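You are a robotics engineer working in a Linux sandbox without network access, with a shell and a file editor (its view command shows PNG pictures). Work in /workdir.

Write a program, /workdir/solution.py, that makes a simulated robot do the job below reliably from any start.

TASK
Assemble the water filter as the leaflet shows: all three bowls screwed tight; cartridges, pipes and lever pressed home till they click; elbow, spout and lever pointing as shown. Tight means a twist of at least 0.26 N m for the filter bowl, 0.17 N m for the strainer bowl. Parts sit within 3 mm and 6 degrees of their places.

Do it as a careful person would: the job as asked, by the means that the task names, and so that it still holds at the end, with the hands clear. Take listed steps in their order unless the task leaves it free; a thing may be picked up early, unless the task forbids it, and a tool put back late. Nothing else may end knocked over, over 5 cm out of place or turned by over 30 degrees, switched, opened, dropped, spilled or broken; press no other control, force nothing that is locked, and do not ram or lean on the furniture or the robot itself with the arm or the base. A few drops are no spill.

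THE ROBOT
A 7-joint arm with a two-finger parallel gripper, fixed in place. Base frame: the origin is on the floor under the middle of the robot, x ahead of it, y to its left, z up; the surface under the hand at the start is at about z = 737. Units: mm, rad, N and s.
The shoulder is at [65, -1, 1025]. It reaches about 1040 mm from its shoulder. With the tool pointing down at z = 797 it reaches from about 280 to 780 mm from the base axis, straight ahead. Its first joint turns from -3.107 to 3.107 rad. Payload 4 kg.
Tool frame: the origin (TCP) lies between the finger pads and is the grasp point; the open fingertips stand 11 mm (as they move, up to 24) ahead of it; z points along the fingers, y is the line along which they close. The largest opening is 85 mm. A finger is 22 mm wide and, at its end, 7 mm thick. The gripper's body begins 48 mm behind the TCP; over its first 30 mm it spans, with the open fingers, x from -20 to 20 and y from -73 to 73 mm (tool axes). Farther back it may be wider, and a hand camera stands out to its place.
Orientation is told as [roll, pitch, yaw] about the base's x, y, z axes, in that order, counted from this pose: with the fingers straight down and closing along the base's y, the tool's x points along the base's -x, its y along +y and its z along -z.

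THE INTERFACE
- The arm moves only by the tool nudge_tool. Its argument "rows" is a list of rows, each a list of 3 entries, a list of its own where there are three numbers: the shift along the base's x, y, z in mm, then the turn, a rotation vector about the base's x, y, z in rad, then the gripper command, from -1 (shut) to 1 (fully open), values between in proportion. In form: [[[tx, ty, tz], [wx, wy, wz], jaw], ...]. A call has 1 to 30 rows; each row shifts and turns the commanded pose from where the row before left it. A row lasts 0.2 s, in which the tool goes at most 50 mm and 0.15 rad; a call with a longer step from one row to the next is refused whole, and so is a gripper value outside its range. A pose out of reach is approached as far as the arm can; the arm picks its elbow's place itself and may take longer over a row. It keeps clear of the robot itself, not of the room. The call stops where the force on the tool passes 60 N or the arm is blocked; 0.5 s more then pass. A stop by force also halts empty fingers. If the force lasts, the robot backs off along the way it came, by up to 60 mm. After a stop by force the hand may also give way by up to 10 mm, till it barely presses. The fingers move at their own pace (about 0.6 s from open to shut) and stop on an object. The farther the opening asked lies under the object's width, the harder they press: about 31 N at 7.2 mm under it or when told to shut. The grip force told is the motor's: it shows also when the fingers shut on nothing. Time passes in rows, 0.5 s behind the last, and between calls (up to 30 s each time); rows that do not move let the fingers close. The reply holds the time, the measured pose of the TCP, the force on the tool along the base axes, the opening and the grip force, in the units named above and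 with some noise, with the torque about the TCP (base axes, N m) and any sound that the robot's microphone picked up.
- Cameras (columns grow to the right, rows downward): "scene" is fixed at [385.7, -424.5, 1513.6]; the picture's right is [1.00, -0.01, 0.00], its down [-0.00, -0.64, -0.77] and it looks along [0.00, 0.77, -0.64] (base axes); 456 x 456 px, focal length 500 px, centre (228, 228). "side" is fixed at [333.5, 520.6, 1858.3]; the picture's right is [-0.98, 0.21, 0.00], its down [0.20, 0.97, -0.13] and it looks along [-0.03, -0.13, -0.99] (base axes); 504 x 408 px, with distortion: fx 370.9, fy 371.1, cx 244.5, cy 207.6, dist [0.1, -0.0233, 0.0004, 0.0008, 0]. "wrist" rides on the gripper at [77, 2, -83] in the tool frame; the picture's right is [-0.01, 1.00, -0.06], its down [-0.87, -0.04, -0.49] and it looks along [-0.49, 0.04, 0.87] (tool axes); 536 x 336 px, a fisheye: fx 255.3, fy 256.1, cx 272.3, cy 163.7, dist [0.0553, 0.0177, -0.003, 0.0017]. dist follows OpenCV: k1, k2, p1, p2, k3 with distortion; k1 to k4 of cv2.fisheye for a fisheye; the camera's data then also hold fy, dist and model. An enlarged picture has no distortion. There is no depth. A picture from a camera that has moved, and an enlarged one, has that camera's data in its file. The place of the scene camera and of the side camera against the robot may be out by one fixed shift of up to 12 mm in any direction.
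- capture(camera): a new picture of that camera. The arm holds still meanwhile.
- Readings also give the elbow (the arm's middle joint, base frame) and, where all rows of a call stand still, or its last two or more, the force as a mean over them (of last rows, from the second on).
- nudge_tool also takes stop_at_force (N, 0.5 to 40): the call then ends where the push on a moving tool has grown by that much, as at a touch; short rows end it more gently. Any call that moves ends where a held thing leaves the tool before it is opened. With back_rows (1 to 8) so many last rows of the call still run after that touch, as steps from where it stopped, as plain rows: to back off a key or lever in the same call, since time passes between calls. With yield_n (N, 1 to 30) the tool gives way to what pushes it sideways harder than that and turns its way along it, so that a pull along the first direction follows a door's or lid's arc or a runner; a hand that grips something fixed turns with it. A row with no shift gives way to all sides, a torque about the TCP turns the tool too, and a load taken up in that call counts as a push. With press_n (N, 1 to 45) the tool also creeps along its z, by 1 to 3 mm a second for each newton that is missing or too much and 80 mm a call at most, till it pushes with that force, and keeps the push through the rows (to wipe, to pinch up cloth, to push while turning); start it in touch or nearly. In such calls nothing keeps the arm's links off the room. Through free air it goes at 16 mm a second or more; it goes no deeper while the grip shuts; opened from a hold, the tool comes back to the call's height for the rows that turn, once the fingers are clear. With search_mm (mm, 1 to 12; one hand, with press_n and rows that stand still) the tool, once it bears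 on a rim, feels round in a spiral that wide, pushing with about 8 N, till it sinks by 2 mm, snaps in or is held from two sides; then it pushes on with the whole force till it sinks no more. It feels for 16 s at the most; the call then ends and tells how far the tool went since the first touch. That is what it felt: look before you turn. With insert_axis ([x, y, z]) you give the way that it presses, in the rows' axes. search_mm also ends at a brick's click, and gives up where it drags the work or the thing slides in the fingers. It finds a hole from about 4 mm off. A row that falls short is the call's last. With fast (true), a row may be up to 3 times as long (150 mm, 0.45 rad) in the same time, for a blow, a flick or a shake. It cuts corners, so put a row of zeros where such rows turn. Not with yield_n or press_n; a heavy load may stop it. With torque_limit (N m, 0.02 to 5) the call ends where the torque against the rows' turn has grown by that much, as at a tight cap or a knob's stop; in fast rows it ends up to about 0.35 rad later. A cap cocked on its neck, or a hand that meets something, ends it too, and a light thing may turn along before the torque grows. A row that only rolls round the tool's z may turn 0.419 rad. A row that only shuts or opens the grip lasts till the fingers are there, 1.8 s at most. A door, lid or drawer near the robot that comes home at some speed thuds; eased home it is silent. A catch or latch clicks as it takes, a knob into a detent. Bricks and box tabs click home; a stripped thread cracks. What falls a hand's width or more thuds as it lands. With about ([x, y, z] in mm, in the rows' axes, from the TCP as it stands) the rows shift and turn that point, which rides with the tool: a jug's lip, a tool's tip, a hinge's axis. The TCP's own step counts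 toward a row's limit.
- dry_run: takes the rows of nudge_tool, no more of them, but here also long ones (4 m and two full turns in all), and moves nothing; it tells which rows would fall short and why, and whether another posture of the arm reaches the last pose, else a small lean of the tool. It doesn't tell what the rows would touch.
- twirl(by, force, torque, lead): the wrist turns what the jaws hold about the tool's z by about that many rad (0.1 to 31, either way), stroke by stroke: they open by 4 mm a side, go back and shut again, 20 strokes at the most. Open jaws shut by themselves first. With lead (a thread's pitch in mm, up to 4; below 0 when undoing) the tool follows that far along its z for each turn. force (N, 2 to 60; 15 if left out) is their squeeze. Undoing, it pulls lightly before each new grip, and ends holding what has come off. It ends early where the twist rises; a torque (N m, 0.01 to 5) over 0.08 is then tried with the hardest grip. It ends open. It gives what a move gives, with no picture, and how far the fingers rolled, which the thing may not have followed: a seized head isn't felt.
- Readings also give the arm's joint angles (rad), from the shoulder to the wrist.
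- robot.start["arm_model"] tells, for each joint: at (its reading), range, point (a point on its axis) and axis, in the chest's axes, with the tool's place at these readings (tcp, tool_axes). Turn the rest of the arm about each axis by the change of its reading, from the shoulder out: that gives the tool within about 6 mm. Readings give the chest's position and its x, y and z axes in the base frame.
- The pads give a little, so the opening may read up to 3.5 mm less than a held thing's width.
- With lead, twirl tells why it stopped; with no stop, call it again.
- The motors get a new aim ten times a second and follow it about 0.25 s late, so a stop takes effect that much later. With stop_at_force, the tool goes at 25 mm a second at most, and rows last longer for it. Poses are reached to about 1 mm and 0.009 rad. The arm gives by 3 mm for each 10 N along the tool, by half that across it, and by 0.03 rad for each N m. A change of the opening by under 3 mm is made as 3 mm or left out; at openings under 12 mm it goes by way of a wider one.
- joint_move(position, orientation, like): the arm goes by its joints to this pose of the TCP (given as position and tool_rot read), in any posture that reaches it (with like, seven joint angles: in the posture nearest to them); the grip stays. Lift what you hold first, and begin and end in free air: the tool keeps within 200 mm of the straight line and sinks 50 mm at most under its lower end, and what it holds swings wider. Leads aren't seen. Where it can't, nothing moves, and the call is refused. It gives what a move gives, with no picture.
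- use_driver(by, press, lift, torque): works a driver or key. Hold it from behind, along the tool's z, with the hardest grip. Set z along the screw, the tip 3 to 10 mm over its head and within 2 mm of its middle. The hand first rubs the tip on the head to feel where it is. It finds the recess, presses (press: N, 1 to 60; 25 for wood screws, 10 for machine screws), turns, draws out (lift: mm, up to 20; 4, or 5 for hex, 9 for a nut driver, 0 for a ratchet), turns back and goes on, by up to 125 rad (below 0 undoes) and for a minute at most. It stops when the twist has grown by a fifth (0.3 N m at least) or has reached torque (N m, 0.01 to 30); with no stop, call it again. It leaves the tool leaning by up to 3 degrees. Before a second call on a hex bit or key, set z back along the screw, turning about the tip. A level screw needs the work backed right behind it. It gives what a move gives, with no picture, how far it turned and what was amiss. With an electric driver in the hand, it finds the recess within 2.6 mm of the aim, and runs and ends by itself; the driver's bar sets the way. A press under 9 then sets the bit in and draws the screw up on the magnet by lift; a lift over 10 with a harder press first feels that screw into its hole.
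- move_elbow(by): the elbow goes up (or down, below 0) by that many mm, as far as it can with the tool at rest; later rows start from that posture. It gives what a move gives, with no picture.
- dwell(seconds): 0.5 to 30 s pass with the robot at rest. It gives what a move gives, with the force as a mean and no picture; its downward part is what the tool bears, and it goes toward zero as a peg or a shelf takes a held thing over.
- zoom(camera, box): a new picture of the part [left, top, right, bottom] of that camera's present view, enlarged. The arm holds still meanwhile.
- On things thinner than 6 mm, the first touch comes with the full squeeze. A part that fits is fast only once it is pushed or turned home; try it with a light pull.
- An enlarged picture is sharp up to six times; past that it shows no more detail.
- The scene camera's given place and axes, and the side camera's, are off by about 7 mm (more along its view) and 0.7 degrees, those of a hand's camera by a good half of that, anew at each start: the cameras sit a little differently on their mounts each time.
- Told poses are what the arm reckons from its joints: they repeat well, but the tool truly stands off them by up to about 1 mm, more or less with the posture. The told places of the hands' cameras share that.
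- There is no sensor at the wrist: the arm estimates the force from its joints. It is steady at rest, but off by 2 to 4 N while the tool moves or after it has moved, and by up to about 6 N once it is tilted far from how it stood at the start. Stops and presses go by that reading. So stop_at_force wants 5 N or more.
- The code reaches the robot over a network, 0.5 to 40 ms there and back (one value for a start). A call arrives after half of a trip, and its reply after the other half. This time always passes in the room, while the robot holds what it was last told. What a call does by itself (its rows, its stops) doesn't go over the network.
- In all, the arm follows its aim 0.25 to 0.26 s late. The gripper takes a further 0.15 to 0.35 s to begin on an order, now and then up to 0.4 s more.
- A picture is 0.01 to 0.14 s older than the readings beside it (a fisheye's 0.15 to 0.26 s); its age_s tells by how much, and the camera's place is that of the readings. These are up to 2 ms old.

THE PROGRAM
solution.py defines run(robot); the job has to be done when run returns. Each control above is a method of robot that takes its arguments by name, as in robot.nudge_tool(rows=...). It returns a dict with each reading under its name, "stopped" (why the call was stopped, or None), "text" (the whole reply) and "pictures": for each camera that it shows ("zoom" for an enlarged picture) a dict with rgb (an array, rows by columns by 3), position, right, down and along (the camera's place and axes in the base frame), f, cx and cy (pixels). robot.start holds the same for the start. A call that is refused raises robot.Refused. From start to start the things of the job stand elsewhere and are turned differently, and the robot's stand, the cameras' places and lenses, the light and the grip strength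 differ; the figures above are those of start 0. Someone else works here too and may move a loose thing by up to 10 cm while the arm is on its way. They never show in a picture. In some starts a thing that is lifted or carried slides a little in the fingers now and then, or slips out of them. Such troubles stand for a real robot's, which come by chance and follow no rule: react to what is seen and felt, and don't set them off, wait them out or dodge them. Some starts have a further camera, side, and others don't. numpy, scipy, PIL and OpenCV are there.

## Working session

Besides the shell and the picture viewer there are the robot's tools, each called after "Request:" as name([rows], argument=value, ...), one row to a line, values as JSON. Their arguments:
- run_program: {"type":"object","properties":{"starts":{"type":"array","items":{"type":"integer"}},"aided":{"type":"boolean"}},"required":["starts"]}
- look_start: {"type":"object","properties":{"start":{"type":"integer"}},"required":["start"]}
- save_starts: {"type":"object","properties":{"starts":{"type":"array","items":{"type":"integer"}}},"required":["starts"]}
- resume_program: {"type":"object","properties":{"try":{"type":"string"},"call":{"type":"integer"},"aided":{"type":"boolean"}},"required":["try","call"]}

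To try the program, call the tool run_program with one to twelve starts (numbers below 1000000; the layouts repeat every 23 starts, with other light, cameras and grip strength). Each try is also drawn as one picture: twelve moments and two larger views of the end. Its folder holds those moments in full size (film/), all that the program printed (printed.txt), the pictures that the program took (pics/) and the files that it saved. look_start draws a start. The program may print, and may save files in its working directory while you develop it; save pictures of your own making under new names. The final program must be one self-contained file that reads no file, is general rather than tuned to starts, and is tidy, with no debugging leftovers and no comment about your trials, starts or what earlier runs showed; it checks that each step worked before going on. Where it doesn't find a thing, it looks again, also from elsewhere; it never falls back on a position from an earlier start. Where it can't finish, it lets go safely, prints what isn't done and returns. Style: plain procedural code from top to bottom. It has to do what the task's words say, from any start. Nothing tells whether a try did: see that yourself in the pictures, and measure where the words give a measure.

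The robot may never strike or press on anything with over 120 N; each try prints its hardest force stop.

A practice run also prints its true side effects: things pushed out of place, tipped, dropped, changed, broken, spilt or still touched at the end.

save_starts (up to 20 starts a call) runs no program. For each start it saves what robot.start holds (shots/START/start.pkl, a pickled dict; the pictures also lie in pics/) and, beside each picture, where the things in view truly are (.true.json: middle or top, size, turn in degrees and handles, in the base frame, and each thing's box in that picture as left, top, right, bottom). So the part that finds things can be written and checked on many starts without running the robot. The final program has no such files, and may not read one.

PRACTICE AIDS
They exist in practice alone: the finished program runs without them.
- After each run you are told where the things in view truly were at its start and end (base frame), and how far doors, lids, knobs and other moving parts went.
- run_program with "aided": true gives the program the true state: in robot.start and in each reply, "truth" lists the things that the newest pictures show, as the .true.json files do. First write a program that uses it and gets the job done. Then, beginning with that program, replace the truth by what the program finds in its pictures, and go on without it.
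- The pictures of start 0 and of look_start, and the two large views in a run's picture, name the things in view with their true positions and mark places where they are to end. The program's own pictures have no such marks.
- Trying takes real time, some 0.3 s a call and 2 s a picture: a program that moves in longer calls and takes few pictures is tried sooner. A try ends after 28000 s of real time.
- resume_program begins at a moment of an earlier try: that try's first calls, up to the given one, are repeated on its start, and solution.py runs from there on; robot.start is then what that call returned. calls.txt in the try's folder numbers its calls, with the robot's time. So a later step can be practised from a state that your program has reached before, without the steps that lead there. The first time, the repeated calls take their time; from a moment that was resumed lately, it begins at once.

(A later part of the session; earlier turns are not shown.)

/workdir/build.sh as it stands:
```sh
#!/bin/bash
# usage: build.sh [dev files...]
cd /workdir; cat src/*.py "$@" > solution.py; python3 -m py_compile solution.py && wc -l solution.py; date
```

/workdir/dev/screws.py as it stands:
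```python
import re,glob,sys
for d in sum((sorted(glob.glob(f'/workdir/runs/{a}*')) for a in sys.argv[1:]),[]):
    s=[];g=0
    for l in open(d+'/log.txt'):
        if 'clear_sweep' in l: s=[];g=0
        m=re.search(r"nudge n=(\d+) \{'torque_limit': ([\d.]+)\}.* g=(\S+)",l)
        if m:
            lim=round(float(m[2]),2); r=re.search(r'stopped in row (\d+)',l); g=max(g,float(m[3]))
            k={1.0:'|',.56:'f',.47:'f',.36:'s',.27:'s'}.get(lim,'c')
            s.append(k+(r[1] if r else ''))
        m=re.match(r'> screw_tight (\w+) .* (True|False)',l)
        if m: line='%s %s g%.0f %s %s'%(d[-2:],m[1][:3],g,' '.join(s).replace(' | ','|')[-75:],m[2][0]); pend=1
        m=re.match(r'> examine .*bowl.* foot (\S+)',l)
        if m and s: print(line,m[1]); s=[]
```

Request:
run_program(starts=[92,93,94,95,96,97,98,99,100,101,102,103])

```text
start 92: the program ran to its end; ended at 1817 s after 869 calls; force stops 0; side effects: none; picture: runs/036_start92/film.png
truly, at the start (base frame, mm): filter manifold middle [311.0, 361.0, 764.0], turned 136.0 degrees; seal ring middle [-32.0, 541.0, 753.0], turned -27.0 degrees; seal ring middle [50.0, 498.0, 753.0], turned -27.0 degrees; strainer gauze middle [279.0, 254.0, 759.0], turned 8.0 degrees; white cartridge middle [117.0, 375.0, 754.0], turned -73.0 degrees; black cartridge middle [137.0, 548.0, 754.0], turned -146.0 degrees; filter bowl middle [171.0, 783.0, 765.0], turned 118.0 degrees; filter bowl middle [68.0, 700.0, 765.0], turned 1.0 degrees; strainer bowl middle [353.0, 152.0, 756.0], turned -77.0 degrees; link pipe middle [482.0, 188.0, 773.0], turned 123.0 degrees; inlet elbow middle [656.0, 73.0, 744.0], turned -159.0 degrees; curved spout middle [561.0, 186.0, 820.0], turned -57.0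 degrees; tap lever middle [719.0, 301.0, 748.0], turned 53.0 degrees; pipe rack middle [535.0, 162.0, 748.0], turned -57.0 degrees; leaflet middle [454.0, 506.0, 862.0], turned -44.0 degrees
truly, at the end (base frame, mm): filter manifold middle [307.0, 361.0, 764.0], turned 135.0 degrees; seal ring middle [242.0, 394.0, 772.0], turned -27.0 degrees; seal ring middle [300.0, 337.0, 772.0], turned -27.0 degrees; strainer gauze middle [354.0, 283.0, 793.0], turned 6.0 degrees; white cartridge middle [300.0, 336.0, 818.0], turned 135.0 degrees; black cartridge middle [241.0, 395.0, 818.0], turned 165.0 degrees; filter bowl middle [241.0, 395.0, 829.0], turned 56.0 degrees; filter bowl middle [300.0, 336.0, 829.0], turned 164.0 degrees; strainer bowl middle [353.0, 283.0, 799.0], turned -161.0 degrees; link pipe middle [317.0, 412.0, 803.0], turned 135.0 degrees; inlet elbow middle [434.0, 285.0, 799.0], turned 137.0 degrees; curved spout middle [164.0, 455.0, 850.0], turned 135.0 degrees; tap lever middle [250.0, 483.0, 787.0], turned 135.0 degrees; seal rest middle [9.0, 520.0, 744.0], turned -27.0 degrees; leaflet middle [454.0, 506.0, 862.0], turned -44.0 degrees
The water filter is assembled.

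start 93: the program ran to its end; ended at 1871 s after 839 calls; force stops 0; side effects: none; picture: runs/036_start93/film.png
truly, at the start (base frame, mm): filter manifold middle [365.0, 326.0, 759.0], turned -39.0 degrees; seal ring middle [54.0, 495.0, 747.0], turned -48.0 degrees; seal ring middle [112.0, 430.0, 747.0], turned -48.0 degrees; strainer gauze middle [327.0, 185.0, 754.0], turned 39.0 degrees; white cartridge middle [189.0, 707.0, 748.0], turned -125.0 degrees; black cartridge middle [180.0, 505.0, 748.0], turned 42.0 degrees; filter bowl middle [122.0, 588.0, 760.0], turned 53.0 degrees; filter bowl middle [299.0, 669.0, 760.0], turned -122.0 degrees; strainer bowl middle [504.0, 75.0, 751.0], turned 100.0 degrees; link pipe middle [600.0, 189.0, 769.0], turned 134.0 degrees; inlet elbow middle [733.0, 323.0, 738.0], turned -106.0 degrees; curved spout middle [679.0, 203.0, 816.0], turned -46.0 degrees; tap lever middle [567.0, 27.0, 742.0], turned 79.0 degrees; leaflet middle [495.0, 474.0, 855.0], turned -40.0 degrees; seal rest middle [83.0, 463.0, 738.0], turned -48.0 degrees
truly, at the end (base frame, mm): filter manifold middle [365.0, 326.0, 759.0], turned -39.0 degrees; seal ring middle [370.0, 351.0, 768.0], turned -47.0 degrees; seal ring middle [435.0, 299.0, 768.0], turned -42.0 degrees; strainer gauze middle [310.0, 401.0, 788.0], turned 150.0 degrees; white cartridge middle [370.0, 352.0, 815.0], turned 141.0 degrees; black cartridge middle [435.0, 299.0, 815.0], turned -39.0 degrees; filter bowl middle [370.0, 352.0, 826.0], turned 18.0 degrees; filter bowl middle [435.0, 299.0, 826.0], turned -176.0 degrees; strainer bowl middle [310.0, 400.0, 795.0], turned -161.0 degrees; link pipe middle [360.0, 273.0, 799.0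], turned 141.0 degrees; inlet elbow middle [228.0, 390.0, 795.0], turned -42.0 degrees; curved spout middle [520.0, 246.0, 847.0], turned -39.0 degrees; tap lever middle [436.0, 208.0, 783.0], turned -39.0 degrees; pipe rack middle [658.0, 173.0, 743.0], turned -46.0 degrees; leaflet middle [495.0, 474.0, 855.0], turned -40.0 degrees
The water filter is assembled.

start 94: the program ran to its end; ended at 1820 s after 822 calls; force stops 0; side effects: none; picture: runs/036_start94/film.png
truly, at the start (base frame, mm): filter manifold middle [453.0, 393.0, 771.0], turned -40.0 degrees; seal ring middle [129.0, 584.0, 759.0], turned -36.0 degrees; seal ring middle [203.0, 529.0, 759.0], turned -36.0 degrees; strainer gauze middle [458.0, 231.0, 766.0], turned 135.0 degrees; white cartridge middle [336.0, 348.0, 760.0], turned 115.0 degrees; black cartridge middle [262.0, 407.0, 760.0], turned 98.0 degrees; filter bowl middle [196.0, 667.0, 772.0], turned -125.0 degrees; filter bowl middle [314.0, 761.0, 772.0], turned -38.0 degrees; strainer bowl middle [659.0, 119.0, 763.0], turned 109.0 degrees; link pipe middle [712.0, 217.0, 780.0], turned 130.0 degrees; inlet elbow middle [763.0, 361.0, 750.0], turned -74.0 degrees; curved spout middle [793.0, 226.0, 828.0], turned -50.0 degrees; tap lever middle [688.0, 11.0, 754.0], turned -116.0 degrees; leaflet middle [566.0, 529.0, 876.0], turned -40.0 degrees
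truly, at the end (base frame, mm): filter manifold middle [453.0, 395.0, 771.0], turned -40.0 degrees; seal ring middle [458.0, 420.0, 780.0], turned -31.0 degrees; seal ring middle [524.0, 365.0, 780.0], turned -31.0 degrees; strainer gauze middle [398.0, 470.0, 800.0], turned 16.0 degrees; white cartridge middle [458.0, 420.0, 827.0], turned 140.0 degrees; black cartridge middle [523.0, 366.0, 827.0], turned -54.0 degrees; filter bowl middle [458.0, 420.0, 838.0], turned -143.0 degrees; filter bowl middle [523.0, 366.0, 838.0], turned -55.0 degrees; strainer bowl middle [399.0, 470.0, 807.0], turned 46.0 degrees; link pipe middle [448.0, 342.0, 811.0], turned 140.0 degrees; inlet elbow middle [317.0, 460.0, 807.0], turned -40.0 degrees; curved spout middle [608.0, 312.0, 859.0], turned -39.0 degrees; tap lever middle [523.0, 275.0, 795.0], turned -42.0 degrees; pipe rack middle [769.0, 197.0, 755.0], turned -50.0 degrees; leaflet middle [566.0, 529.0, 876.0], turned -40.0 degrees
The water filter is assembled.

start 95: the program ran to its end; ended at 2105 s after 895 calls; force stops 0; side effects: none; picture: runs/036_start95/film.png
truly, at the start (base frame, mm): filter manifold middle [492.0, 338.0, 774.0], turned -47.0 degrees; seal ring middle [194.0, 552.0, 765.0], turned -48.0 degrees; seal ring middle [259.0, 480.0, 765.0], turned -48.0 degrees; strainer gauze middle [473.0, 159.0, 770.0], turned 81.0 degrees; white cartridge middle [111.0, 635.0, 764.0], turned -8.0 degrees; black cartridge middle [325.0, 549.0, 764.0], turned -9.0 degrees; filter bowl middle [406.0, 635.0, 775.0], turned 36.0 degrees; filter bowl middle [231.0, 659.0, 775.0], turned -140.0 degrees; strainer bowl middle [380.0, 278.0, 766.0], turned -103.0 degrees; link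 pipe middle [716.0, 175.0, 784.0], turned 125.0 degrees; inlet elbow middle [655.0, 47.0, 754.0], turned 35.0 degrees; curved spout middle [793.0, 176.0, 829.0], turned -55.0 degrees; tap lever middle [679.0, -27.0, 758.0], turned 77.0 degrees; seal rest middle [226.0, 516.0, 756.0], turned -48.0 degrees; leaflet middle [614.0, 470.0, 883.0], turned -47.0 degrees
truly, at the end (base frame, mm): filter manifold middle [494.0, 341.0, 774.0], turned -49.0 degrees; seal ring middle [503.0, 364.0, 783.0], turned -53.0 degrees; seal ring middle [556.0, 303.0, 783.0], turned -53.0 degrees; strainer gauze middle [455.0, 421.0, 802.0], turned 76.0 degrees; white cartridge middle [503.0, 365.0, 828.0], turned -109.0 degrees; black cartridge middle [556.0, 303.0, 828.0], turned -65.0 degrees; filter bowl middle [556.0, 303.0, 838.0], turned -57.0 degrees; filter bowl middle [503.0, 365.0, 838.0], turned 178.0 degrees; strainer bowl middle [455.0, 421.0, 809.0], turned 109.0 degrees; link pipe middle [481.0, 292.0, 812.0], turned 131.0 degrees; inlet elbow middle [375.0, 424.0, 809.0], turned -47.0 degrees; curved spout middle [626.0, 239.0, 859.0], turned -50.0 degrees; tap lever middle [541.0, 218.0, 797.0], turned -50.0 degrees; pipe rack middle [768.0, 152.0, 759.0], turned -55.0 degrees; leaflet middle [614.0, 470.0, 883.0], turned -47.0 degrees
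The water filter is assembled.

start 96: the program ran to its end; ended at 2043 s after 896 calls; force stops 0; side effects: none; picture: runs/036_start96/film.png
truly, at the start (base frame, mm): filter manifold middle [478.0, 263.0, 760.0], turned -47.0 degrees; seal ring middle [150.0, 430.0, 751.0], turned -47.0 degrees; seal ring middle [217.0, 359.0, 751.0], turned -47.0 degrees; strainer gauze middle [502.0, 72.0, 756.0], turned -40.0 degrees; white cartridge middle [309.0, 278.0, 750.0], turned 52.0 degrees; black cartridge middle [433.0, 579.0, 750.0], turned -180.0 degrees; filter bowl middle [266.0, 500.0, 761.0], turned 78.0 degrees; filter bowl middle [343.0, 625.0, 761.0], turned 180.0 degrees; strainer bowl middle [882.0, 134.0, 752.0], turned -145.0 degrees; link pipe middle [710.0, 66.0, 769.0], turned 137.0 degrees; inlet elbow middle [824.0, 232.0, 741.0], turned -81.0 degrees; curved spout middle [783.0, 82.0, 812.0], turned -43.0 degrees; tap lever middle [546.0, 23.0, 745.0], turned -133.0 degrees; leaflet middle [606.0, 391.0, 870.0], turned -45.0 degrees; pipe rack middle [764.0, 54.0, 745.0], turned -43.0 degrees
truly, at the end (base frame, mm): filter manifold middle [480.0, 264.0, 760.0], turned -47.0 degrees; seal ring middle [486.0, 286.0, 768.0], turned -48.0 degrees; seal ring middle [541.0, 230.0, 768.0], turned -48.0 degrees; strainer gauze middle [440.0, 338.0, 787.0], turned 49.0 degrees; white cartridge middle [487.0, 286.0, 811.0], turned 118.0 degrees; black cartridge middle [540.0, 229.0, 811.0], turned -59.0 degrees; filter bowl middle [487.0, 286.0, 821.0], turned -8.0 degrees; filter bowl middle [540.0, 229.0, 821.0], turned 173.0 degrees; strainer bowl middle [439.0, 338.0, 793.0], turned -148.0 degrees; link pipe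 middle [469.0, 216.0, 796.0], turned -47.0 degrees; inlet elbow middle [364.0, 339.0, 793.0], turned -49.0 degrees; curved spout middle [610.0, 171.0, 841.0], turned -47.0 degrees; tap lever middle [529.0, 147.0, 782.0], turned -46.0 degrees; pipe rack middle [764.0, 54.0, 745.0], turned -43.0 degrees; leaflet middle [606.0, 391.0, 870.0], turned -45.0 degrees
The water filter is assembled.

start 97: the program ran to its end; ended at 1809 s after 812 calls; force stops 0; side effects: none; picture: runs/036_start97/film.png
truly, at the start (base frame, mm): filter manifold middle [490.0, 183.0, 773.0], turned -46.0 degrees; seal ring middle [206.0, 324.0, 762.0], turned -46.0 degrees; seal ring middle [265.0, 263.0, 762.0], turned -46.0 degrees; strainer gauze middle [569.0, -89.0, 769.0], turned 30.0 degrees; white cartridge middle [213.0, 467.0, 763.0], turned 168.0 degrees; black cartridge middle [332.0, 412.0, 763.0], turned -24.0 degrees; filter bowl middle [91.0, 457.0, 774.0], turned 126.0 degrees; filter bowl middle [369.0, 497.0, 774.0], turned -112.0 degrees; strainer bowl middle [436.0, 63.0, 765.0], turned -132.0 degrees; link pipe middle [712.0, -4.0, 783.0], turned 129.0 degrees; inlet elbow middle [677.0, -143.0, 753.0], turned 125.0 degrees; curved spout middle [792.0, 3.0, 830.0], turned -51.0 degrees; tap lever middle [744.0, -153.0, 757.0], turned -44.0 degrees; leaflet middle [616.0, 306.0, 881.0], turned -46.0 degrees; seal rest middle [236.0, 294.0, 753.0], turned -46.0 degrees
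truly, at the end (base frame, mm): filter manifold middle [490.0, 182.0, 773.0], turned -46.0 degrees; seal ring middle [555.0, 147.0, 782.0], turned -47.0 degrees; seal ring middle [497.0, 207.0, 782.0], turned -48.0 degrees; strainer gauze middle [444.0, 262.0, 802.0], turned 130.0 degrees; white cartridge middle [497.0, 207.0, 829.0], turned 134.0 degrees; black cartridge middle [555.0, 147.0, 829.0], turned -106.0 degrees; filter bowl middle [497.0, 207.0, 839.0], turned 81.0 degrees; filter bowl middle [555.0, 147.0, 839.0], turned 172.0 degrees; strainer bowl middle [444.0, 262.0, 809.0], turned 118.0 degrees; link pipe middle [479.0, 131.0, 813.0], turned 134.0 degrees; inlet elbow middle [364.0, 261.0, 809.0], turned -49.0 degrees; curved spout middle [631.0, 85.0, 860.0], turned -46.0 degrees; tap lever middle [545.0, 58.0, 797.0], turned -46.0 degrees; pipe rack middle [767.0, -25.0, 758.0], turned -50.0 degrees; leaflet middle [616.0, 306.0, 881.0], turned -46.0 degrees
The water filter is assembled.

start 98: the program ran to its end; ended at 2073 s after 882 calls; force stops 0; side effects: none; picture: runs/036_start98/film.png
truly, at the start (base frame, mm): filter manifold middle [400.0, 381.0, 763.0], turned -42.0 degrees; seal ring middle [90.0, 534.0, 752.0], turned -40.0 degrees; seal ring middle [155.0, 479.0, 752.0], turned -40.0 degrees; strainer gauze middle [429.0, 228.0, 758.0], turned -143.0 degrees; white cartridge middle [194.0, 556.0, 752.0], turned 153.0 degrees; black cartridge middle [94.0, 702.0, 752.0], turned -97.0 degrees; filter bowl middle [290.0, 779.0, 764.0], turned -65.0 degrees; filter bowl middle [237.0, 637.0, 764.0], turned -71.0 degrees; strainer bowl middle [674.0, 83.0, 755.0], turned -175.0 degrees; link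 pipe middle [656.0, 233.0, 772.0], turned 132.0 degrees; inlet elbow middle [784.0, 120.0, 742.0], turned -15.0 degrees; curved spout middle [736.0, 244.0, 820.0], turned -48.0 degrees; tap lever middle [379.0, 244.0, 746.0], turned -70.0 degrees; pipe rack middle [713.0, 215.0, 747.0], turned -48.0 degrees
truly, at the end (base frame, mm): filter manifold middle [401.0, 382.0, 763.0], turned -41.0 degrees; seal ring middle [407.0, 407.0, 771.0], turned -36.0 degrees; seal ring middle [470.0, 351.0, 771.0], turned -35.0 degrees; strainer gauze middle [349.0, 458.0, 792.0], turned -64.0 degrees; white cartridge middle [406.0, 407.0, 818.0], turned 154.0 degrees; black cartridge middle [469.0, 351.0, 818.0], turned -64.0 degrees; filter bowl middle [469.0, 351.0, 829.0], turned -21.0 degrees; filter bowl middle [406.0, 407.0, 829.0], turned -141.0 degrees; strainer bowl middle [349.0, 458.0, 798.0], turned 99.0 degrees; link pipe middle [394.0, 329.0, 802.0], turned 139.0 degrees; inlet elbow middle [267.0, 451.0, 798.0], turned -41.0 degrees; curved spout middle [551.0, 295.0, 850.0], turned -43.0 degrees; tap lever middle [467.0, 261.0, 787.0], turned -40.0 degrees; pipe rack middle [713.0, 215.0, 747.0], turned -48.0 degrees; leaflet middle [537.0, 510.0, 864.0], turned -42.0 degrees
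The water filter is assembled.

start 99: the program ran to its end; ended at 1875 s after 847 calls; force stops 0; side effects: none; picture: runs/036_start99/film.png
truly, at the start (base frame, mm): filter manifold middle [314.0, 315.0, 775.0], turned -41.0 degrees; seal ring middle [-12.0, 481.0, 763.0], turned -46.0 degrees; seal ring middle [53.0, 415.0, 763.0], turned -46.0 degrees; strainer gauze middle [652.0, 263.0, 771.0], turned 45.0 degrees; white cartridge middle [-16.0, 647.0, 764.0], turned -152.0 degrees; black cartridge middle [140.0, 501.0, 764.0], turned -38.0 degrees; filter bowl middle [190.0, 687.0, 776.0], turned -76.0 degrees; filter bowl middle [54.0, 573.0, 776.0], turned -147.0 degrees; strainer bowl middle [261.0, 192.0, 767.0], turned 21.0 degrees; link pipe middle [485.0, 143.0, 785.0], turned 124.0 degrees; inlet elbow middle [419.0, 88.0, 754.0], turned -125.0 degrees; curved spout middle [567.0, 143.0, 834.0], turned -56.0 degrees; tap lever middle [478.0, 28.0, 758.0], turned -54.0 degrees; seal rest middle [21.0, 448.0, 754.0], turned -46.0 degrees; leaflet middle [420.0, 474.0, 880.0], turned -39.0 degrees
truly, at the end (base frame, mm): filter manifold middle [314.0, 314.0, 775.0], turned -41.0 degrees; seal ring middle [319.0, 340.0, 784.0], turned -45.0 degrees; seal ring middle [384.0, 283.0, 784.0], turned -42.0 degrees; strainer gauze middle [260.0, 392.0, 805.0], turned 33.0 degrees; white cartridge middle [319.0, 340.0, 832.0], turned 134.0 degrees; black cartridge middle [384.0, 283.0, 832.0], turned -71.0 degrees; filter bowl middle [384.0, 283.0, 844.0], turned -15.0 degrees; filter bowl middle [319.0, 340.0, 844.0], turned -153.0 degrees; strainer bowl middle [260.0, 392.0, 812.0], turned 105.0 degrees; link pipe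 middle [307.0, 260.0, 816.0], turned 139.0 degrees; inlet elbow middle [176.0, 384.0, 812.0], turned -39.0 degrees; curved spout middle [469.0, 226.0, 865.0], turned -41.0 degrees; tap lever middle [382.0, 190.0, 800.0], turned -41.0 degrees; pipe rack middle [540.0, 117.0, 759.0], turned -56.0 degrees; leaflet middle [420.0, 474.0, 880.0], turned -39.0 degrees
The water filter is assembled.

start 100: the program ran to its end; ended at 1836 s after 827 calls; force stops 0; side effects: none; picture: runs/036_start100/film.png
truly, at the start (base frame, mm): filter manifold middle [466.0, 260.0, 773.0], turned -42.0 degrees; seal ring middle [148.0, 425.0, 760.0], turned -39.0 degrees; seal ring middle [223.0, 365.0, 760.0], turned -39.0 degrees; strainer gauze middle [457.0, 110.0, 769.0], turned -124.0 degrees; white cartridge middle [268.0, 458.0, 762.0], turned 160.0 degrees; black cartridge middle [208.0, 686.0, 762.0], turned 8.0 degrees; filter bowl middle [202.0, 541.0, 774.0], turned 45.0 degrees; filter bowl middle [323.0, 608.0, 774.0], turned 43.0 degrees; strainer bowl middle [845.0, 188.0, 765.0], turned -95.0 degrees; link pipe middle [655.0, 111.0, 784.0], turned 133.0 degrees; inlet elbow middle [767.0, 240.0, 752.0], turned -126.0 degrees; curved spout middle [738.0, 124.0, 833.0], turned -47.0 degrees; tap lever middle [628.0, 5.0, 756.0], turned 4.0 degrees; leaflet middle [572.0, 423.0, 876.0], turned -43.0 degrees
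truly, at the end (base frame, mm): filter manifold middle [466.0, 258.0, 773.0], turned -44.0 degrees; seal ring middle [473.0, 284.0, 783.0], turned -37.0 degrees; seal ring middle [537.0, 223.0, 783.0], turned -37.0 degrees; strainer gauze middle [414.0, 340.0, 804.0], turned -18.0 degrees; white cartridge middle [473.0, 284.0, 832.0], turned 137.0 degrees; black cartridge middle [536.0, 223.0, 832.0], turned -119.0 degrees; filter bowl middle [473.0, 284.0, 843.0], turned -177.0 degrees; filter bowl middle [536.0, 223.0, 843.0], turned -28.0 degrees; strainer bowl middle [414.0, 340.0, 811.0], turned -65.0 degrees; link pipe middle [456.0, 203.0, 815.0], turned 136.0 degrees; inlet elbow middle [328.0, 335.0, 811.0], turned -42.0 degrees; curved spout middle [620.0, 161.0, 865.0], turned -44.0 degrees; tap lever middle [529.0, 129.0, 798.0], turned -44.0 degrees; pipe rack middle [715.0, 94.0, 757.0], turned -47.0 degrees; leaflet middle [572.0, 423.0, 876.0], turned -43.0 degrees
The water filter is assembled.

start 101: the program ran to its end; ended at 1827 s after 808 calls; force stops 0; side effects: none; picture: runs/036_start101/film.png
truly, at the start (base frame, mm): filter manifold middle [481.0, 197.0, 767.0], turned -39.0 degrees; seal ring middle [220.0, 421.0, 756.0], turned -50.0 degrees; seal ring middle [277.0, 353.0, 756.0], turned -50.0 degrees; strainer gauze middle [450.0, 99.0, 762.0], turned -68.0 degrees; white cartridge middle [165.0, 506.0, 757.0], turned -132.0 degrees; black cartridge middle [325.0, 671.0, 757.0], turned 164.0 degrees; filter bowl middle [303.0, 538.0, 768.0], turned -26.0 degrees; filter bowl middle [382.0, 403.0, 768.0], turned 31.0 degrees; strainer bowl middle [616.0, -34.0, 759.0], turned -121.0 degrees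; link pipe middle [705.0, -10.0, 776.0], turned 140.0 degrees; inlet elbow middle [835.0, 106.0, 747.0], turned -120.0 degrees; curved spout middle [780.0, 11.0, 822.0], turned -40.0 degrees; tap lever middle [682.0, -139.0, 751.0], turned 23.0 degrees; seal rest middle [249.0, 387.0, 747.0], turned -50.0 degrees; burner cap middle [34.0, 561.0, 747.0], turned -42.0 degrees; drip dish middle [110.0, 652.0, 749.0], turned -98.0 degrees
truly, at the end (base frame, mm): filter manifold middle [482.0, 198.0, 767.0], turned -39.0 degrees; seal ring middle [486.0, 222.0, 775.0], turned -44.0 degrees; seal ring middle [549.0, 171.0, 775.0], turned -59.0 degrees; strainer gauze middle [428.0, 269.0, 795.0], turned 89.0 degrees; white cartridge middle [486.0, 222.0, 821.0], turned 111.0 degrees; black cartridge middle [549.0, 171.0, 821.0], turned -69.0 degrees; filter bowl middle [549.0, 171.0, 831.0], turned -93.0 degrees; filter bowl middle [486.0, 222.0, 831.0], turned 132.0 degrees; strainer bowl middle [428.0, 269.0, 801.0], turned 75.0 degrees; link pipe middle [477.0, 146.0, 805.0], turned 142.0 degrees; inlet elbow middle [349.0, 258.0, 801.0], turned -38.0 degrees; curved spout middle [631.0, 120.0, 852.0], turned -39.0 degrees; tap lever middle [550.0, 83.0, 790.0], turned -39.0 degrees; leaflet middle [657.0, 316.0, 868.0], turned -50.0 degrees; pipe rack middle [761.0, -19.0, 751.0], turned -40.0 degrees
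The water filter is assembled.

start 102: the program ran to its end; ended at 2184 s after 979 calls; force stops 1, the hardest at 60 N; side effects: none; picture: runs/036_start102/film.png
truly, at the start (base frame, mm): filter manifold middle [406.0, 265.0, 762.0], turned -43.0 degrees; seal ring middle [85.0, 498.0, 752.0], turned -52.0 degrees; seal ring middle [144.0, 421.0, 752.0], turned -52.0 degrees; strainer gauze middle [426.0, 114.0, 757.0], turned 62.0 degrees; white cartridge middle [353.0, 168.0, 752.0], turned -52.0 degrees; black cartridge middle [153.0, 562.0, 752.0], turned 37.0 degrees; filter bowl middle [327.0, 619.0, 763.0], turned -62.0 degrees; filter bowl middle [230.0, 530.0, 763.0], turned -40.0 degrees; strainer bowl middle [529.0, 11.0, 754.0], turned -150.0 degrees; link pipe middle [643.0, 64.0, 771.0], turned 142.0 degrees; inlet elbow middle [766.0, 185.0, 742.0], turned 160.0 degrees; curved spout middle [716.0, 87.0, 816.0], turned -38.0 degrees; tap lever middle [687.0, -63.0, 746.0], turned -49.0 degrees; leaflet middle [527.0, 394.0, 873.0], turned -43.0 degrees
truly, at the end (base frame, mm): filter manifold middle [407.0, 265.0, 762.0], turned -43.0 degrees; seal ring middle [412.0, 288.0, 770.0], turned -54.0 degrees; seal ring middle [471.0, 233.0, 770.0], turned -51.0 degrees; strainer gauze middle [359.0, 339.0, 790.0], turned -86.0 degrees; white cartridge middle [413.0, 289.0, 815.0], turned 123.0 degrees; black cartridge middle [471.0, 234.0, 815.0], turned 23.0 degrees; filter bowl middle [471.0, 234.0, 825.0], turned -139.0 degrees; filter bowl middle [413.0, 289.0, 825.0], turned 53.0 degrees; strainer bowl middle [359.0, 339.0, 796.0], turned 119.0 degrees; link pipe middle [399.0, 215.0, 800.0], turned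 137.0 degrees; inlet elbow middle [281.0, 334.0, 796.0], turned -45.0 degrees; curved spout middle [548.0, 178.0, 846.0], turned -43.0 degrees; tap lever middle [466.0, 148.0, 784.0], turned -45.0 degrees; pipe rack middle [700.0, 57.0, 747.0], turned -38.0 degrees; leaflet middle [527.0, 394.0, 873.0], turned -43.0 degrees
The water filter is assembled.

start 103: the program ran to its end; ended at 1939 s after 837 calls; force stops 0; side effects: none; picture: runs/036_start103/film.png
truly, at the start (base frame, mm): filter manifold middle [513.0, 240.0, 760.0], turned -46.0 degrees; seal ring middle [218.0, 409.0, 748.0], turned -22.0 degrees; seal ring middle [306.0, 374.0, 748.0], turned -22.0 degrees; strainer gauze middle [664.0, 66.0, 755.0], turned -180.0 degrees; white cartridge middle [304.0, 497.0, 749.0], turned 148.0 degrees; black cartridge middle [434.0, 142.0, 749.0], turned 100.0 degrees; filter bowl middle [441.0, 550.0, 761.0], turned -140.0 degrees; filter bowl middle [334.0, 634.0, 761.0], turned 52.0 degrees; strainer bowl middle [694.0, -90.0, 752.0], turned -38.0 degrees; link pipe middle [743.0, 52.0, 770.0], turned 121.0 degrees; inlet elbow middle [625.0, -30.0, 739.0], turned -62.0 degrees; curved spout middle [824.0, 48.0, 818.0], turned -59.0 degrees; tap lever middle [876.0, 145.0, 743.0], turned 134.0 degrees
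truly, at the end (base frame, mm): filter manifold middle [514.0, 242.0, 760.0], turned -46.0 degrees; seal ring middle [522.0, 266.0, 769.0], turned -21.0 degrees; seal ring middle [581.0, 206.0, 769.0], turned -23.0 degrees; strainer gauze middle [467.0, 323.0, 790.0], turned 90.0 degrees; white cartridge middle [522.0, 267.0, 816.0], turned -106.0 degrees; black cartridge middle [581.0, 205.0, 817.0], turned -121.0 degrees; filter bowl middle [581.0, 205.0, 827.0], turned -49.0 degrees; filter bowl middle [522.0, 267.0, 827.0], turned -125.0 degrees; strainer bowl middle [468.0, 323.0, 796.0], turned -165.0 degrees; link pipe middle [502.0, 189.0, 800.0], turned 134.0 degrees; inlet elbow middle [384.0, 322.0, 796.0], turned -45.0 degrees; curved spout middle [659.0, 142.0, 849.0], turned -46.0 degrees; tap lever middle [571.0, 113.0, 784.0], turned -44.0 degrees; leaflet middle [639.0, 363.0, 868.0], turned -46.0 degrees; pipe rack middle [796.0, 23.0, 744.0], turned -59.0 degrees
The water filter is assembled.
```

```bash
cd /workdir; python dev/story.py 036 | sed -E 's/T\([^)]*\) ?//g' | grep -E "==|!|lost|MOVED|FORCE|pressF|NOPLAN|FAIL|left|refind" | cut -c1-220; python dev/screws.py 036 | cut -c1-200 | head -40
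```

```text
== 036_start100
5 ok @308  P2.4 refindT put E43.5/0 screwT E37.9/0
== 036_start101
3 ok @183  P2.4 put pressF E41.2/1 pressT push E32.8/0
== 036_start102
0 ok @56  P0.3 lost P0.1 put E32.9/0
2 ok @179  P1.7 put pressF E41.9/0 #231FORCE60 pressT push E33.0/0
3 ok @241  P0.9 #257left lost P0.9 put pressF E41.2/0 pressT push E32.7/0
9 ok @730  p4.4 #748left lost p7.1 lay P1.8 put E34.6/0 pp E34.1/0 pressT push E33.2/0
== 036_start103
== 036_start92
== 036_start93
3 ok @184  P1.1 put pressF E40.3/0 pressT push E32.5/0
7 ok @457  P0.5 reach! g! P1.0 put E37.0/0 screwT E32.2/0
== 036_start94
6 ok @389  P0.0 #405left lost P0.3 put E33.7/0
== 036_start95
3 ok @179  P0.9 put pressF E38.9/1 pressT push E32.6/0
5 ok @324 MOVED4 p3.0 lay P0.4 put E43.4/0 screwT E37.9/0
9 ok @635  P2.0 #652left lost P2.9 put E34.4/0 pp E34.7/0 pressT push E33.6/0
== 036_start96
1 ok @101  P0.4 put E43.4/20 P0.5 lost E33.4/0
== 036_start97
0 ok @57  P0.4 lost P0.4 put E33.0/0
== 036_start98
10 ok @763  P0.5 g! P1.8 put E40.8/0 pressT push E39.3/0
== 036_start99
5 ok @320  P1.4 refindT put E43.6/0 screwT E38.1/0
00 fil g57 f f|| f f s s|| s27 c4 c4 c4 T 37.9
00 fil g57 f f|| f f s|| s s3 c4 c5 c4 T 37.9
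00 str g57 f|f|f|f|f|f s|s s|s18 c|s3 c3 c3 c3 T 32.7
01 fil g76 f f|| f f s s|| s s14 c4 c4 c4 T 37.9
01 fil g76 f f|| f f s|| s s14 c5 c4 c5 T 38.4
01 str g78 f|f|f|f|f|s s|s s|s s8 c4 c4 c4 T 32.4
02 fil g35 f f|| f f s|| s s s s5 c5 c4 c4 T 38.0
02 fil g35 f f|| f f|| s s s s5 c5 c4 c4 T 37.7
02 str g35 f|f|f|f|f s|s s|s23 c|s11 c|s2 c4 c3 c4 T 32.7
03 fil g87 f f|| f s s|| s19 c|s2 c8 c4 c4 T 38.0
03 fil g88 f f|| f f s|| s22 c19 c4 c4 T 38.0
03 str g87 f|f|f|f|f|f s s|s11 c21 c4 c4 T 33.3
92 fil g85 f f|| f f|| f s s s19 c4 c3 c4 T 38.2
92 fil g87 f f|| f f|| f s s s20 c4 c4 c4 T 38.3
92 str g85 f|f|f|f|f|f|s s|s s13 c4 c4 c4 T 33.4
93 fil g63 f f|| f f|| f s s s s9 c24 c4 c4 T 37.2
93 fil g64 f f|| f f|| f s s s18 c5 c4 c4 T 38.0
93 str g63 f|f|f|f s|s s|s s15 c|s3 c T 32.2
94 fil g37 f f|| f f s s|| s19 c17 c5 c4 T 38.3
94 fil g37 f f|| f f s|| s17 c|s3 c4 c4 c4 T 38.2
94 str g37 f|f|f|f|f|f|f s|s s10 c4 c4 c4 T 33.3
95 fil g62 f f|| f s s s|| s s8 c5 c4 c4 T 38.4
95 fil g62 f f|| f s s s|| s s8 c9 c5 c5 T 37.9
95 str g62 f|f|f|f|f|s s|s s|s10 c17 c4 c4 T 32.6
96 fil g85 f f|| f f|| f s s s23 c4 c4 c4 T 38.0
96 fil g86 f f|| f f|| f s s s22 c19 c4 c4 T 38.1
96 str g88 f|f|f|f|f s|s s|s13 c6 c4 c4 T 33.4
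97 fil g58 f f|| f f|| f s s s s6 c4 c4 c3 T 38.2
97 fil g58 f f|| f f|| f s s s s4 c6 c4 c4 T 38.1
97 str g58 f|f|f|f|f s|s s|s s20 c5 c5 c13 T 32.3
98 fil g93 f f|| f s s|| s20 c4 c5 c4 T 37.9
98 fil g93 f f|| f s s s|| s20 c4 c4 c4 T 37.9
98 str g92 f|f|f|f|f|f s s|s s|s5 c4 c4 c4 T 32.6
99 fil g42 f f|| f f s|| s14 c9 c13 c4 T 38.2
99 fil g42 f f|| f f s|| s11 c|s5 c9 c6 c5 T 38.1
99 str g42 f|f|f|f|f|f|f s s11 c|s8 c9 c4 c4 T 33.0
```

View /workdir/runs/036_start102/film.png

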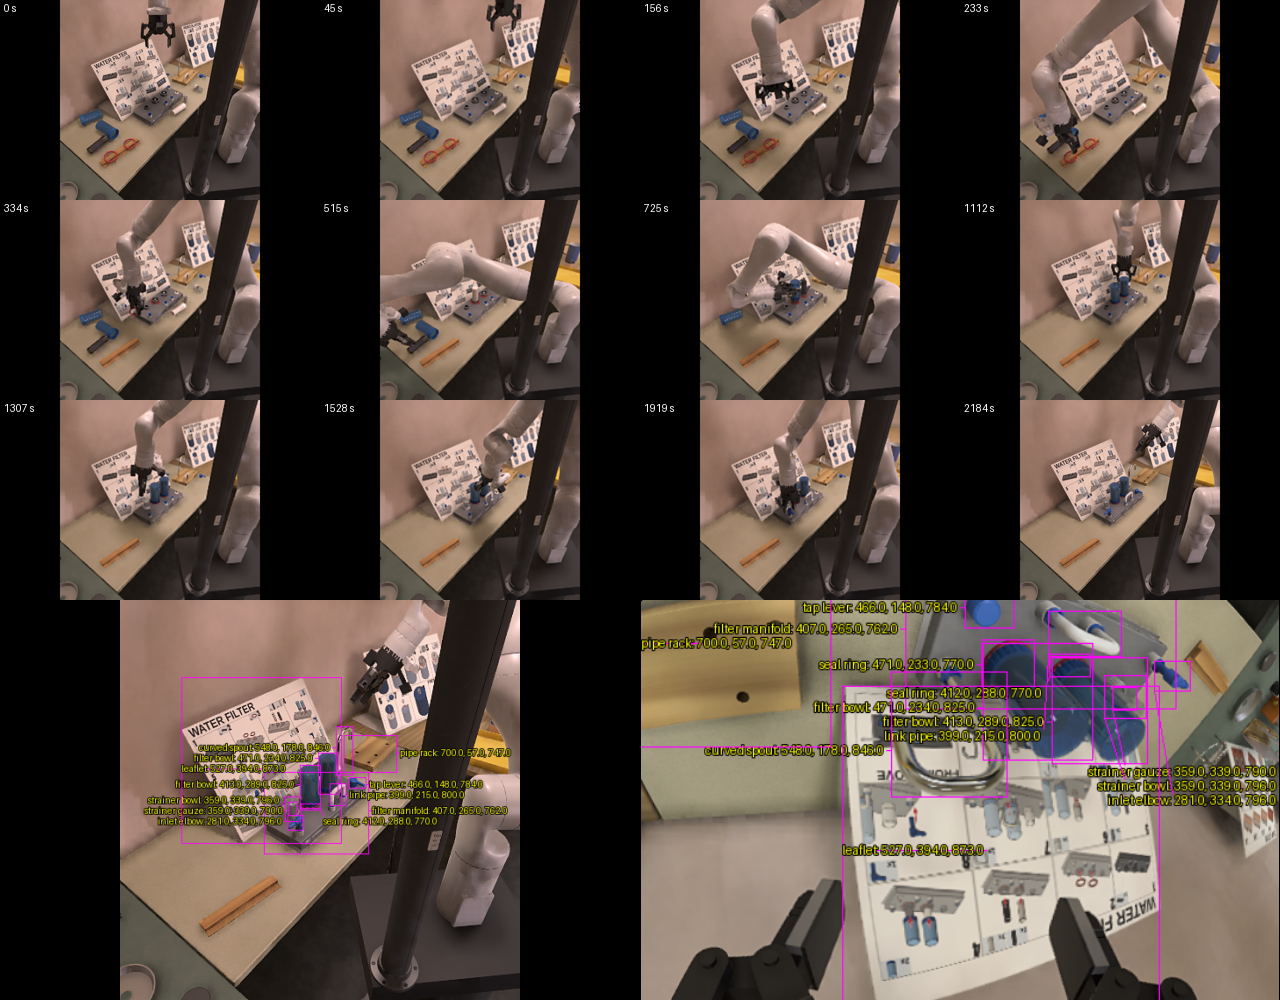

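```bash
cd /workdir && ./build.sh && python dev/unused.py; awk 'length>120' solution.py; grep -n -i -E "truth|open\(|pickle|debug|trial|earlier|practice|import |print\(" solution.py; sed -n 1,22p solution.py; cat src/20_arm.py
```

```text
2256 solution.py
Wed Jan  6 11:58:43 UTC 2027
fn run
6:from types import SimpleNamespace as Record
8:import cv2
9:import numpy as np
10:from scipy import ndimage
11:from scipy.optimize import least_squares
12:from scipy.sparse.csgraph import dijkstra
13:from scipy.spatial.transform import Rotation
2251:        print("The robot refused a call:", refusal)
2256:    print("Not done: " + ", ".join(faults) if faults else "The water filter is assembled.")
"""Assembles the water filter in the order of its leaflet.

Units are mm, rad and N. A pose is a 4 x 4 matrix. Sizes of the kit are given for
a kit of scale 1; the scale of the kit at hand is measured on its manifold.
"""
from types import SimpleNamespace as Record

import cv2
import numpy as np
from scipy import ndimage
from scipy.optimize import least_squares
from scipy.sparse.csgraph import dijkstra
from scipy.spatial.transform import Rotation

X, Y, Z = np.eye(3)
FINGERS_DOWN = np.diag([-1.0, 1.0, -1.0])
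FULL_OPENING = 85.0
ROOM = 22.0  # the gap that the hand keeps on its way


# ---------------------------------------------------------------- geometry

# ---------------------------------------------------------------- the arm's model

MAST = np.array([-70.0, 165.0])  # on the robot's base, beside the shoulder


def chain(axes, points, angles):
    """The displacement of each link for a stack of joint angles."""
    total = np.tile(np.eye(4), (len(angles), 1, 1))
    links = []
    for k in range(angles.shape[1]):
        step = np.tile(np.eye(4), (len(angles), 1, 1))
        step[:, :3, :3] = turn(angles[:, k, None] * axes[k])
        step[:, :3, 3] = points[k] - step[:, :3, :3] @ points[k]
        total = total @ step
        links.append(total)
    return links


def read_arm(start):
    """The arm's joints and tool in the base frame, with all joint angles at zero."""
    model = start["arm_model"]
    chest = pose(start["chest position"], np.array(start["chest axes"]).T)
    axes, points = unit(model["axis"]) @ chest[:3, :3].T, carry(chest, model["point"])
    links = [link[0] for link in chain(axes, points, -np.array([model["at"]]))]
    tool = links[6] @ chest @ pose(model["tcp"], np.array(model["tool_axes"]).T)
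    axes = np.array([link[:3, :3] @ axis for link, axis in zip(links, axes)])
    points = np.array([carry(link, point) for link, point in zip(links, points)])
    hand_length = (tool[:3, 3] - points[5]) @ tool[:3, 2]
    return Record(axes=axes, points=points, tool=tool, range=np.array(model["range"]),
                  hand_length=hand_length, wrist=carry(tool, -hand_length * Z))


def tool_at(arm, joints):
    return chain(arm.axes, arm.points, joints)[6] @ arm.tool


def joints_for(arm, tools, swivel=0.0):
    """Joint angles, elbow up, for a stack of tool poses, and how far each set is from its limits and the mast."""
    wrist = tools[:, :3, 3] - arm.hand_length * tools[:, :3, 2]
    out = wrist - [arm.points[0, 0], arm.points[0, 1], arm.points[1, 2]]
    upper, fore = arm.points[3, 2] - arm.points[1, 2], arm.wrist[2] - arm.points[3, 2]
    bend = np.arccos(np.clip(((out ** 2).sum(1) - upper ** 2 - fore ** 2) / (2 * upper * fore), -1, 0.99))
    joints = np.zeros((len(tools), 7))
    aside = fore * np.sin(bend) * np.sin(swivel)
    ahead = np.sqrt(np.maximum((out[:, :2] ** 2).sum(1) - aside ** 2, 1))
    joints[:, 0] = np.arctan2(out[:, 1], out[:, 0]) + np.arctan2(aside, ahead)
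    joints[:, 1] = np.arctan2(ahead, out[:, 2]) - np.arctan2(fore * np.sin(bend) * np.cos(swivel),
                                                             upper + fore * np.cos(bend))
    joints[:, 2], joints[:, 3] = swivel, bend
    for _ in range(5):
        links = chain(arm.axes, arm.points, joints[:, :4])
        reached = carry(links[3], [arm.wrist])[:, 0]
        slopes = np.stack([np.cross(links[k][:, :3, :3] @ arm.axes[k],
                                    reached - carry(links[k], [arm.points[k]])[:, 0]) for k in (0, 1, 3)], 1)
        step = np.linalg.solve(slopes @ slopes.transpose(0, 2, 1) + 10 * np.eye(3),
                               slopes @ (wrist - reached)[..., None])
        joints[:, [0, 1, 3]] += np.clip(step[..., 0], -0.4, 0.4)
    basis = frame(arm.axes[4], np.cross(arm.axes[5], arm.axes[4]))
    rest = basis.T @ links[3][:, :3, :3].transpose(0, 2, 1) @ tools[:, :3, :3] @ arm.tool[:3, :3].T @ basis
    joints[:, 4] = np.arctan2(rest[:, 1, 2], rest[:, 0, 2])
    joints[:, 5] = np.arccos(np.clip(rest[:, 2, 2], -1, 1))
    joints[:, 6] = np.arctan2(rest[:, 2, 1], -rest[:, 2, 0]) * np.sign(arm.axes[6] @ arm.axes[4])
    slack = np.minimum(joints - arm.range[:, 0], arm.range[:, 1] - joints).min(1)
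    slack = np.min([slack, joints[:, 5] - 0.2, joints[:, 3] - 0.2, 2.3 - joints[:, 0],
                    (np.linalg.norm(wrist[:, :2] - MAST, axis=1) - 92) / 150], 0)
    return joints, np.where(np.linalg.norm(wrist - reached, axis=1) < 0.5, slack, -1.0)


def fingertip(opening):
    """How far the fingertips stand ahead of the TCP at an opening."""
    return np.sqrt(57.5 ** 2 - (opening / 2 - 5.7) ** 2) - 33.0


def finger_balls(opening):
    """Balls (x, y, z, radius) that cover the two fingertips, in the tool frame."""
    tip, half = fingertip(opening), opening / 2
    profile = [(0, 0), (7, 0), (0, 9), (10, 9), (0, 18), (13, 18), (0, 28), (14, 28), (0, 38), (16, 38)]
    return np.array([[x, side * (half + out), tip - back, 0.0] for side in (-1, 1)
                     for out, back in profile for x in np.linspace(-11, 11, 3 if out + back else 5)])


def hand_balls(job, opening):
    """Balls that cover the hand behind its fingertips, with its camera and the wrist."""
    tip, half = fingertip(opening), opening / 2
    outer = np.linspace((half + 25.5, tip - 51), (55.5 + opening / 12, -63.5 - opening * 0.28), 6)
    inner = [*np.linspace((half + 7.5, tip - 44.5), (13, -77), 5), (5, -66), (30, -80), (46, -84)]
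    balls = [[x, side * y, z, 7] for side in (-1, 1) for links, wide in ((outer, 7), (inner, 13))
             for y, z in links for x in (-wide, 0, wide)]
    balls += [[0, 0, z, 42] for z in range(-110, -290, -25)] + [[0, 0, -310, 65]]
    balls += [[-46, y, z, 16] for y in (-9, 9) for z in (-82, -98, -114)]
    balls += [[64, y, -155, 26] for y in (-30, 0, 30)]
    balls += [[*carry(job.mount, -12 * Z), 25], [55, 0, -112, 20]]
    return np.array(balls, float)


# ---------------------------------------------------------------- moving the arm

def gaps_of(job, balls, tools, ignore=()):
    """For each tool pose, the least gap between the balls and the room; wide gaps aren't told apart."""
    middle = balls[:, :3].mean(0)
    reach = (np.linalg.norm(balls[:, :3] - middle, axis=1) + balls[:, 3]).max()
    points, middles = carry(tools, balls[:, :3]), carry(tools, [middle])[:, 0]
    gaps = np.full(len(tools), 2 * ROOM)
    for name, solids in job.solids.items():
        for solid in [] if name in ignore else solids:
            near = distance_to(solid, middles) - reach < gaps
            if near.any():
                gaps[near] = np.minimum(gaps[near], (distance_to(solid, points[near]) - balls[:, 3]).min(1))
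    return gaps


def forearm_gaps(job, joints):
    link = chain(job.arm.axes, job.arm.points, joints[:, :4])[3]
    balls = np.column_stack([np.linspace(job.arm.points[3], job.arm.wrist, 6), np.full(6, 60.0)])
    return gaps_of(job, balls, link)


def travel_gaps(job, joints):
    balls = np.vstack([finger_balls(job.opening), hand_balls(job, job.opening), job.load])
    return np.minimum(gaps_of(job, balls, tool_at(job.arm, joints)), forearm_gaps(job, joints))


def note(job, reply, aim=None, braced=False):
    """Keeps the readings of a reply, and the commanded pose, from which the next rows count.

    That pose is drawn toward the measured one, so that small misses are made up for; but not while the hand is
    `braced` against something, where that would build up a force.
    """
    job.reply = reply
    job.tool = pose(reply["position"], Rotation.from_euler("xyz", reply["tool_rot"]).as_matrix() @ FINGERS_DOWN)
    job.opening = float(np.clip(reply["width"], 0, FULL_OPENING))
    job.force = np.array(reply.get("mean force", reply["wrist_force"]))
    job.joints = np.array(reply["joint angles"])
    job.clicked |= any(line.startswith("heard") and "snap" in line for line in reply["text"].splitlines())
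    job.aim = job.tool
    if aim is not None and not reply["stopped"]:
        shift, vector = difference(job.tool, aim)
        if braced:
            job.aim = aim
        elif np.linalg.norm(shift) < 2:
            job.aim = pose(job.tool[:3, 3] + 0.7 * shift, turn(0.7 * vector) @ job.tool[:3, :3])
    return reply


def follow(job, way, braced=False, **options):
    """Leads the tool through a list of poses. False if it was stopped."""
    for first in range(0, len(way), 28):
        rows, last = [], job.aim
        for aim in way[first:first + 28]:
            for step in straight_way(last, aim, 49.0, 0.148):
                shift, vector = difference(last, step)
                rows.append([shift.round(3).tolist(), vector.round(5).tolist(), job.jaw])
                last = step
        if note(job, job.robot.nudge_tool(rows=rows[:30], **options), last, braced)["stopped"]:
            return False
    return True


def glide(job, target, step=25.0, **options):
    return follow(job, straight_way(job.tool, target, step), **options)


def joint_way(start, end):
    return np.linspace(start, end, int(np.abs((end - start) / [0.02, 0.02, 0.05, 0.025, 0.04, 0.04, 0.08]).max()) + 2)


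def stations(job, joints, scattered):
    """Joint angles above some given ones and nearer to the robot, by which a way may lead."""
    tool = tool_at(job.arm, joints[None])[0]
    inward = -unit((tool[:3, 3] - job.arm.points[0]) * [1, 1, 0])
    poses = [shifted(tool, Z * up + inward * back) for up, back in ((50, 0), (120, 0), (60, 90), (160, 110))]
    for up in np.linspace(10, 220, scattered):
        shift, vector = job.chance.normal(size=(2, 3)) * (up + 30)
        poses.append(shifted(turned_about(tool, tool[:3, 3], vector / 900), Z * up + shift / 7 + inward * up / 5))
    for reach, height in ((450, 260), (400, 420)):
        place = job.arm.points[0] * [1, 1, 0] - inward * reach + Z * (job.level + height)
        poses.append(pose(place, frame(-Z, tool[:3, 0])))
    nodes = joints_for(job.arm, np.array(poses))[0]
    nodes[:-2] = joints + wrap(nodes[:-2] - joints)
    nodes = np.vstack([nodes, joints - np.outer([0.15, 0.35], np.eye(7)[1])])
    nodes[:, [3, 5]] = np.maximum(nodes[:, [3, 5]], 0.28)
    return np.clip(nodes, job.arm.range[:, 0] + 0.07, job.arm.range[:, 1] - 0.07)


def plan_way(job, target):
    """The joint angles at the corners of a clear way to a tool pose, or None. A narrow way is the second choice."""
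    (end,), (slack,) = joints_for(job.arm, target[None])
    if slack < 0 or travel_gaps(job, end[None])[0] < -2:
        return None
    for scattered, least in ((0, ROOM / 2), (40, 4.0)):
        nodes = np.vstack([job.joints, end, stations(job, job.joints, scattered), stations(job, end, scattered)])
        room = np.minimum(travel_gaps(job, nodes) - 2, ROOM)
        kept = (room >= least) | (np.arange(len(nodes)) < 2)
        way = shortest_way(job, nodes[kept], room[kept], least / 25)
        if way is not None:
            return way
    return None


def exposure(job, joints):
    """What it costs that a way carries the load high up, over the leaflet, or along the worktop's front edge."""
    if not job.held:
        return 0.0
    load = carry(tool_at(job.arm, joints), [job.load[:, :3].mean(0)])[:, 0]
    _, back, height = carry(inverse(job.worktop), load).T
    brink = np.clip(1 - (back - job.extent[0][1]) / (70 + height / 2), 0, 2)
    leaflet = np.min([distance_to(solid, load - np.outer(height, Z)) for solid in job.screens], 0) < 30
    return (0.12 * brink + 0.06 * leaflet + height / 12000).sum()


def shortest_way(job, nodes, room, widening):
    """The nodes of the shortest way from the first to the second, with at least each node's room round it."""
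    cost = np.abs((nodes[:, None] - nodes) * [1, 1, 0.4, 0.8, 0.5, 0.5, 0.3]).max(-1) + 0.05 + (ROOM - room) / ROOM
    clear = set()
    for _ in range(400):
        before = dijkstra(cost, indices=0, return_predecessors=True)[1]
        if before[1] < 0:
            break
        legs, node = [], 1
        while node:
            legs.insert(0, (before[node], node))
            node = before[node]
        if clear.issuperset(legs):
            return nodes[[b for _, b in legs]]
        a, b = next(leg for leg in legs if leg not in clear)
        way = joint_way(nodes[a], nodes[b])
        grown = widening * np.arange(len(way))
        if (travel_gaps(job, way) < np.minimum(np.minimum(room[a] + grown, room[b] + grown[::-1]), ROOM)).any():
            cost[a, b] = cost[b, a] = np.inf
        else:
            clear.add((a, b))
            cost[a, b] += exposure(job, way)
    return None


def by_joints(job, joints):
    """Has the robot find its own way to some joint angles. False if it refuses."""
    tool = tool_at(job.arm, joints[None])[0]
    angles = Rotation.from_matrix(tool[:3, :3] @ FINGERS_DOWN).as_euler("xyz")
    try:
        reply = job.robot.joint_move(position=tool[:3, 3].tolist(), orientation=angles.tolist(), like=joints.tolist())
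    except job.robot.Refused:
        return False
    note(job, reply, tool)
    return True


def swing_to(job, joints):
    """Goes to some joint angles. False if it doesn't get there.

    The robot's own way may swing a load into things, so a load is led straight by rows, as is a move that it refuses.
    Rows let the elbow drift, which is set right piece by piece.
    """
    way = joint_way(job.joints, joints)[:0:-2][::-1]
    for piece in np.array_split(way, len(way) // 9 + 1):
        if not job.held and by_joints(job, joints):
            break
        if follow(job, tool_at(job.arm, piece)) and np.abs(job.joints - piece[-1]).max() > 0.15:
            by_joints(job, piece[-1])
        if job.reply["stopped"]:
            break
    shift, vector = difference(job.tool, tool_at(job.arm, joints[None])[0])
    return not job.reply["stopped"] and np.linalg.norm(shift) < 12 and np.linalg.norm(vector) < 0.06


def travel(job, target):
    """Takes the hand and its load to a pose through free air. False if it doesn't get there."""
    way = plan_way(job, target)
    if way is None and travel_gaps(job, job.joints[None])[0] < ROOM:
        glide(job, shifted(job.aim, Z * 45), stop_at_force=9)
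        way = plan_way(job, target)
    return way is not None and all(swing_to(job, joints) for joints in way)


def rest(job, seconds=0.5):
    note(job, job.robot.dwell(seconds=seconds), job.aim)
```

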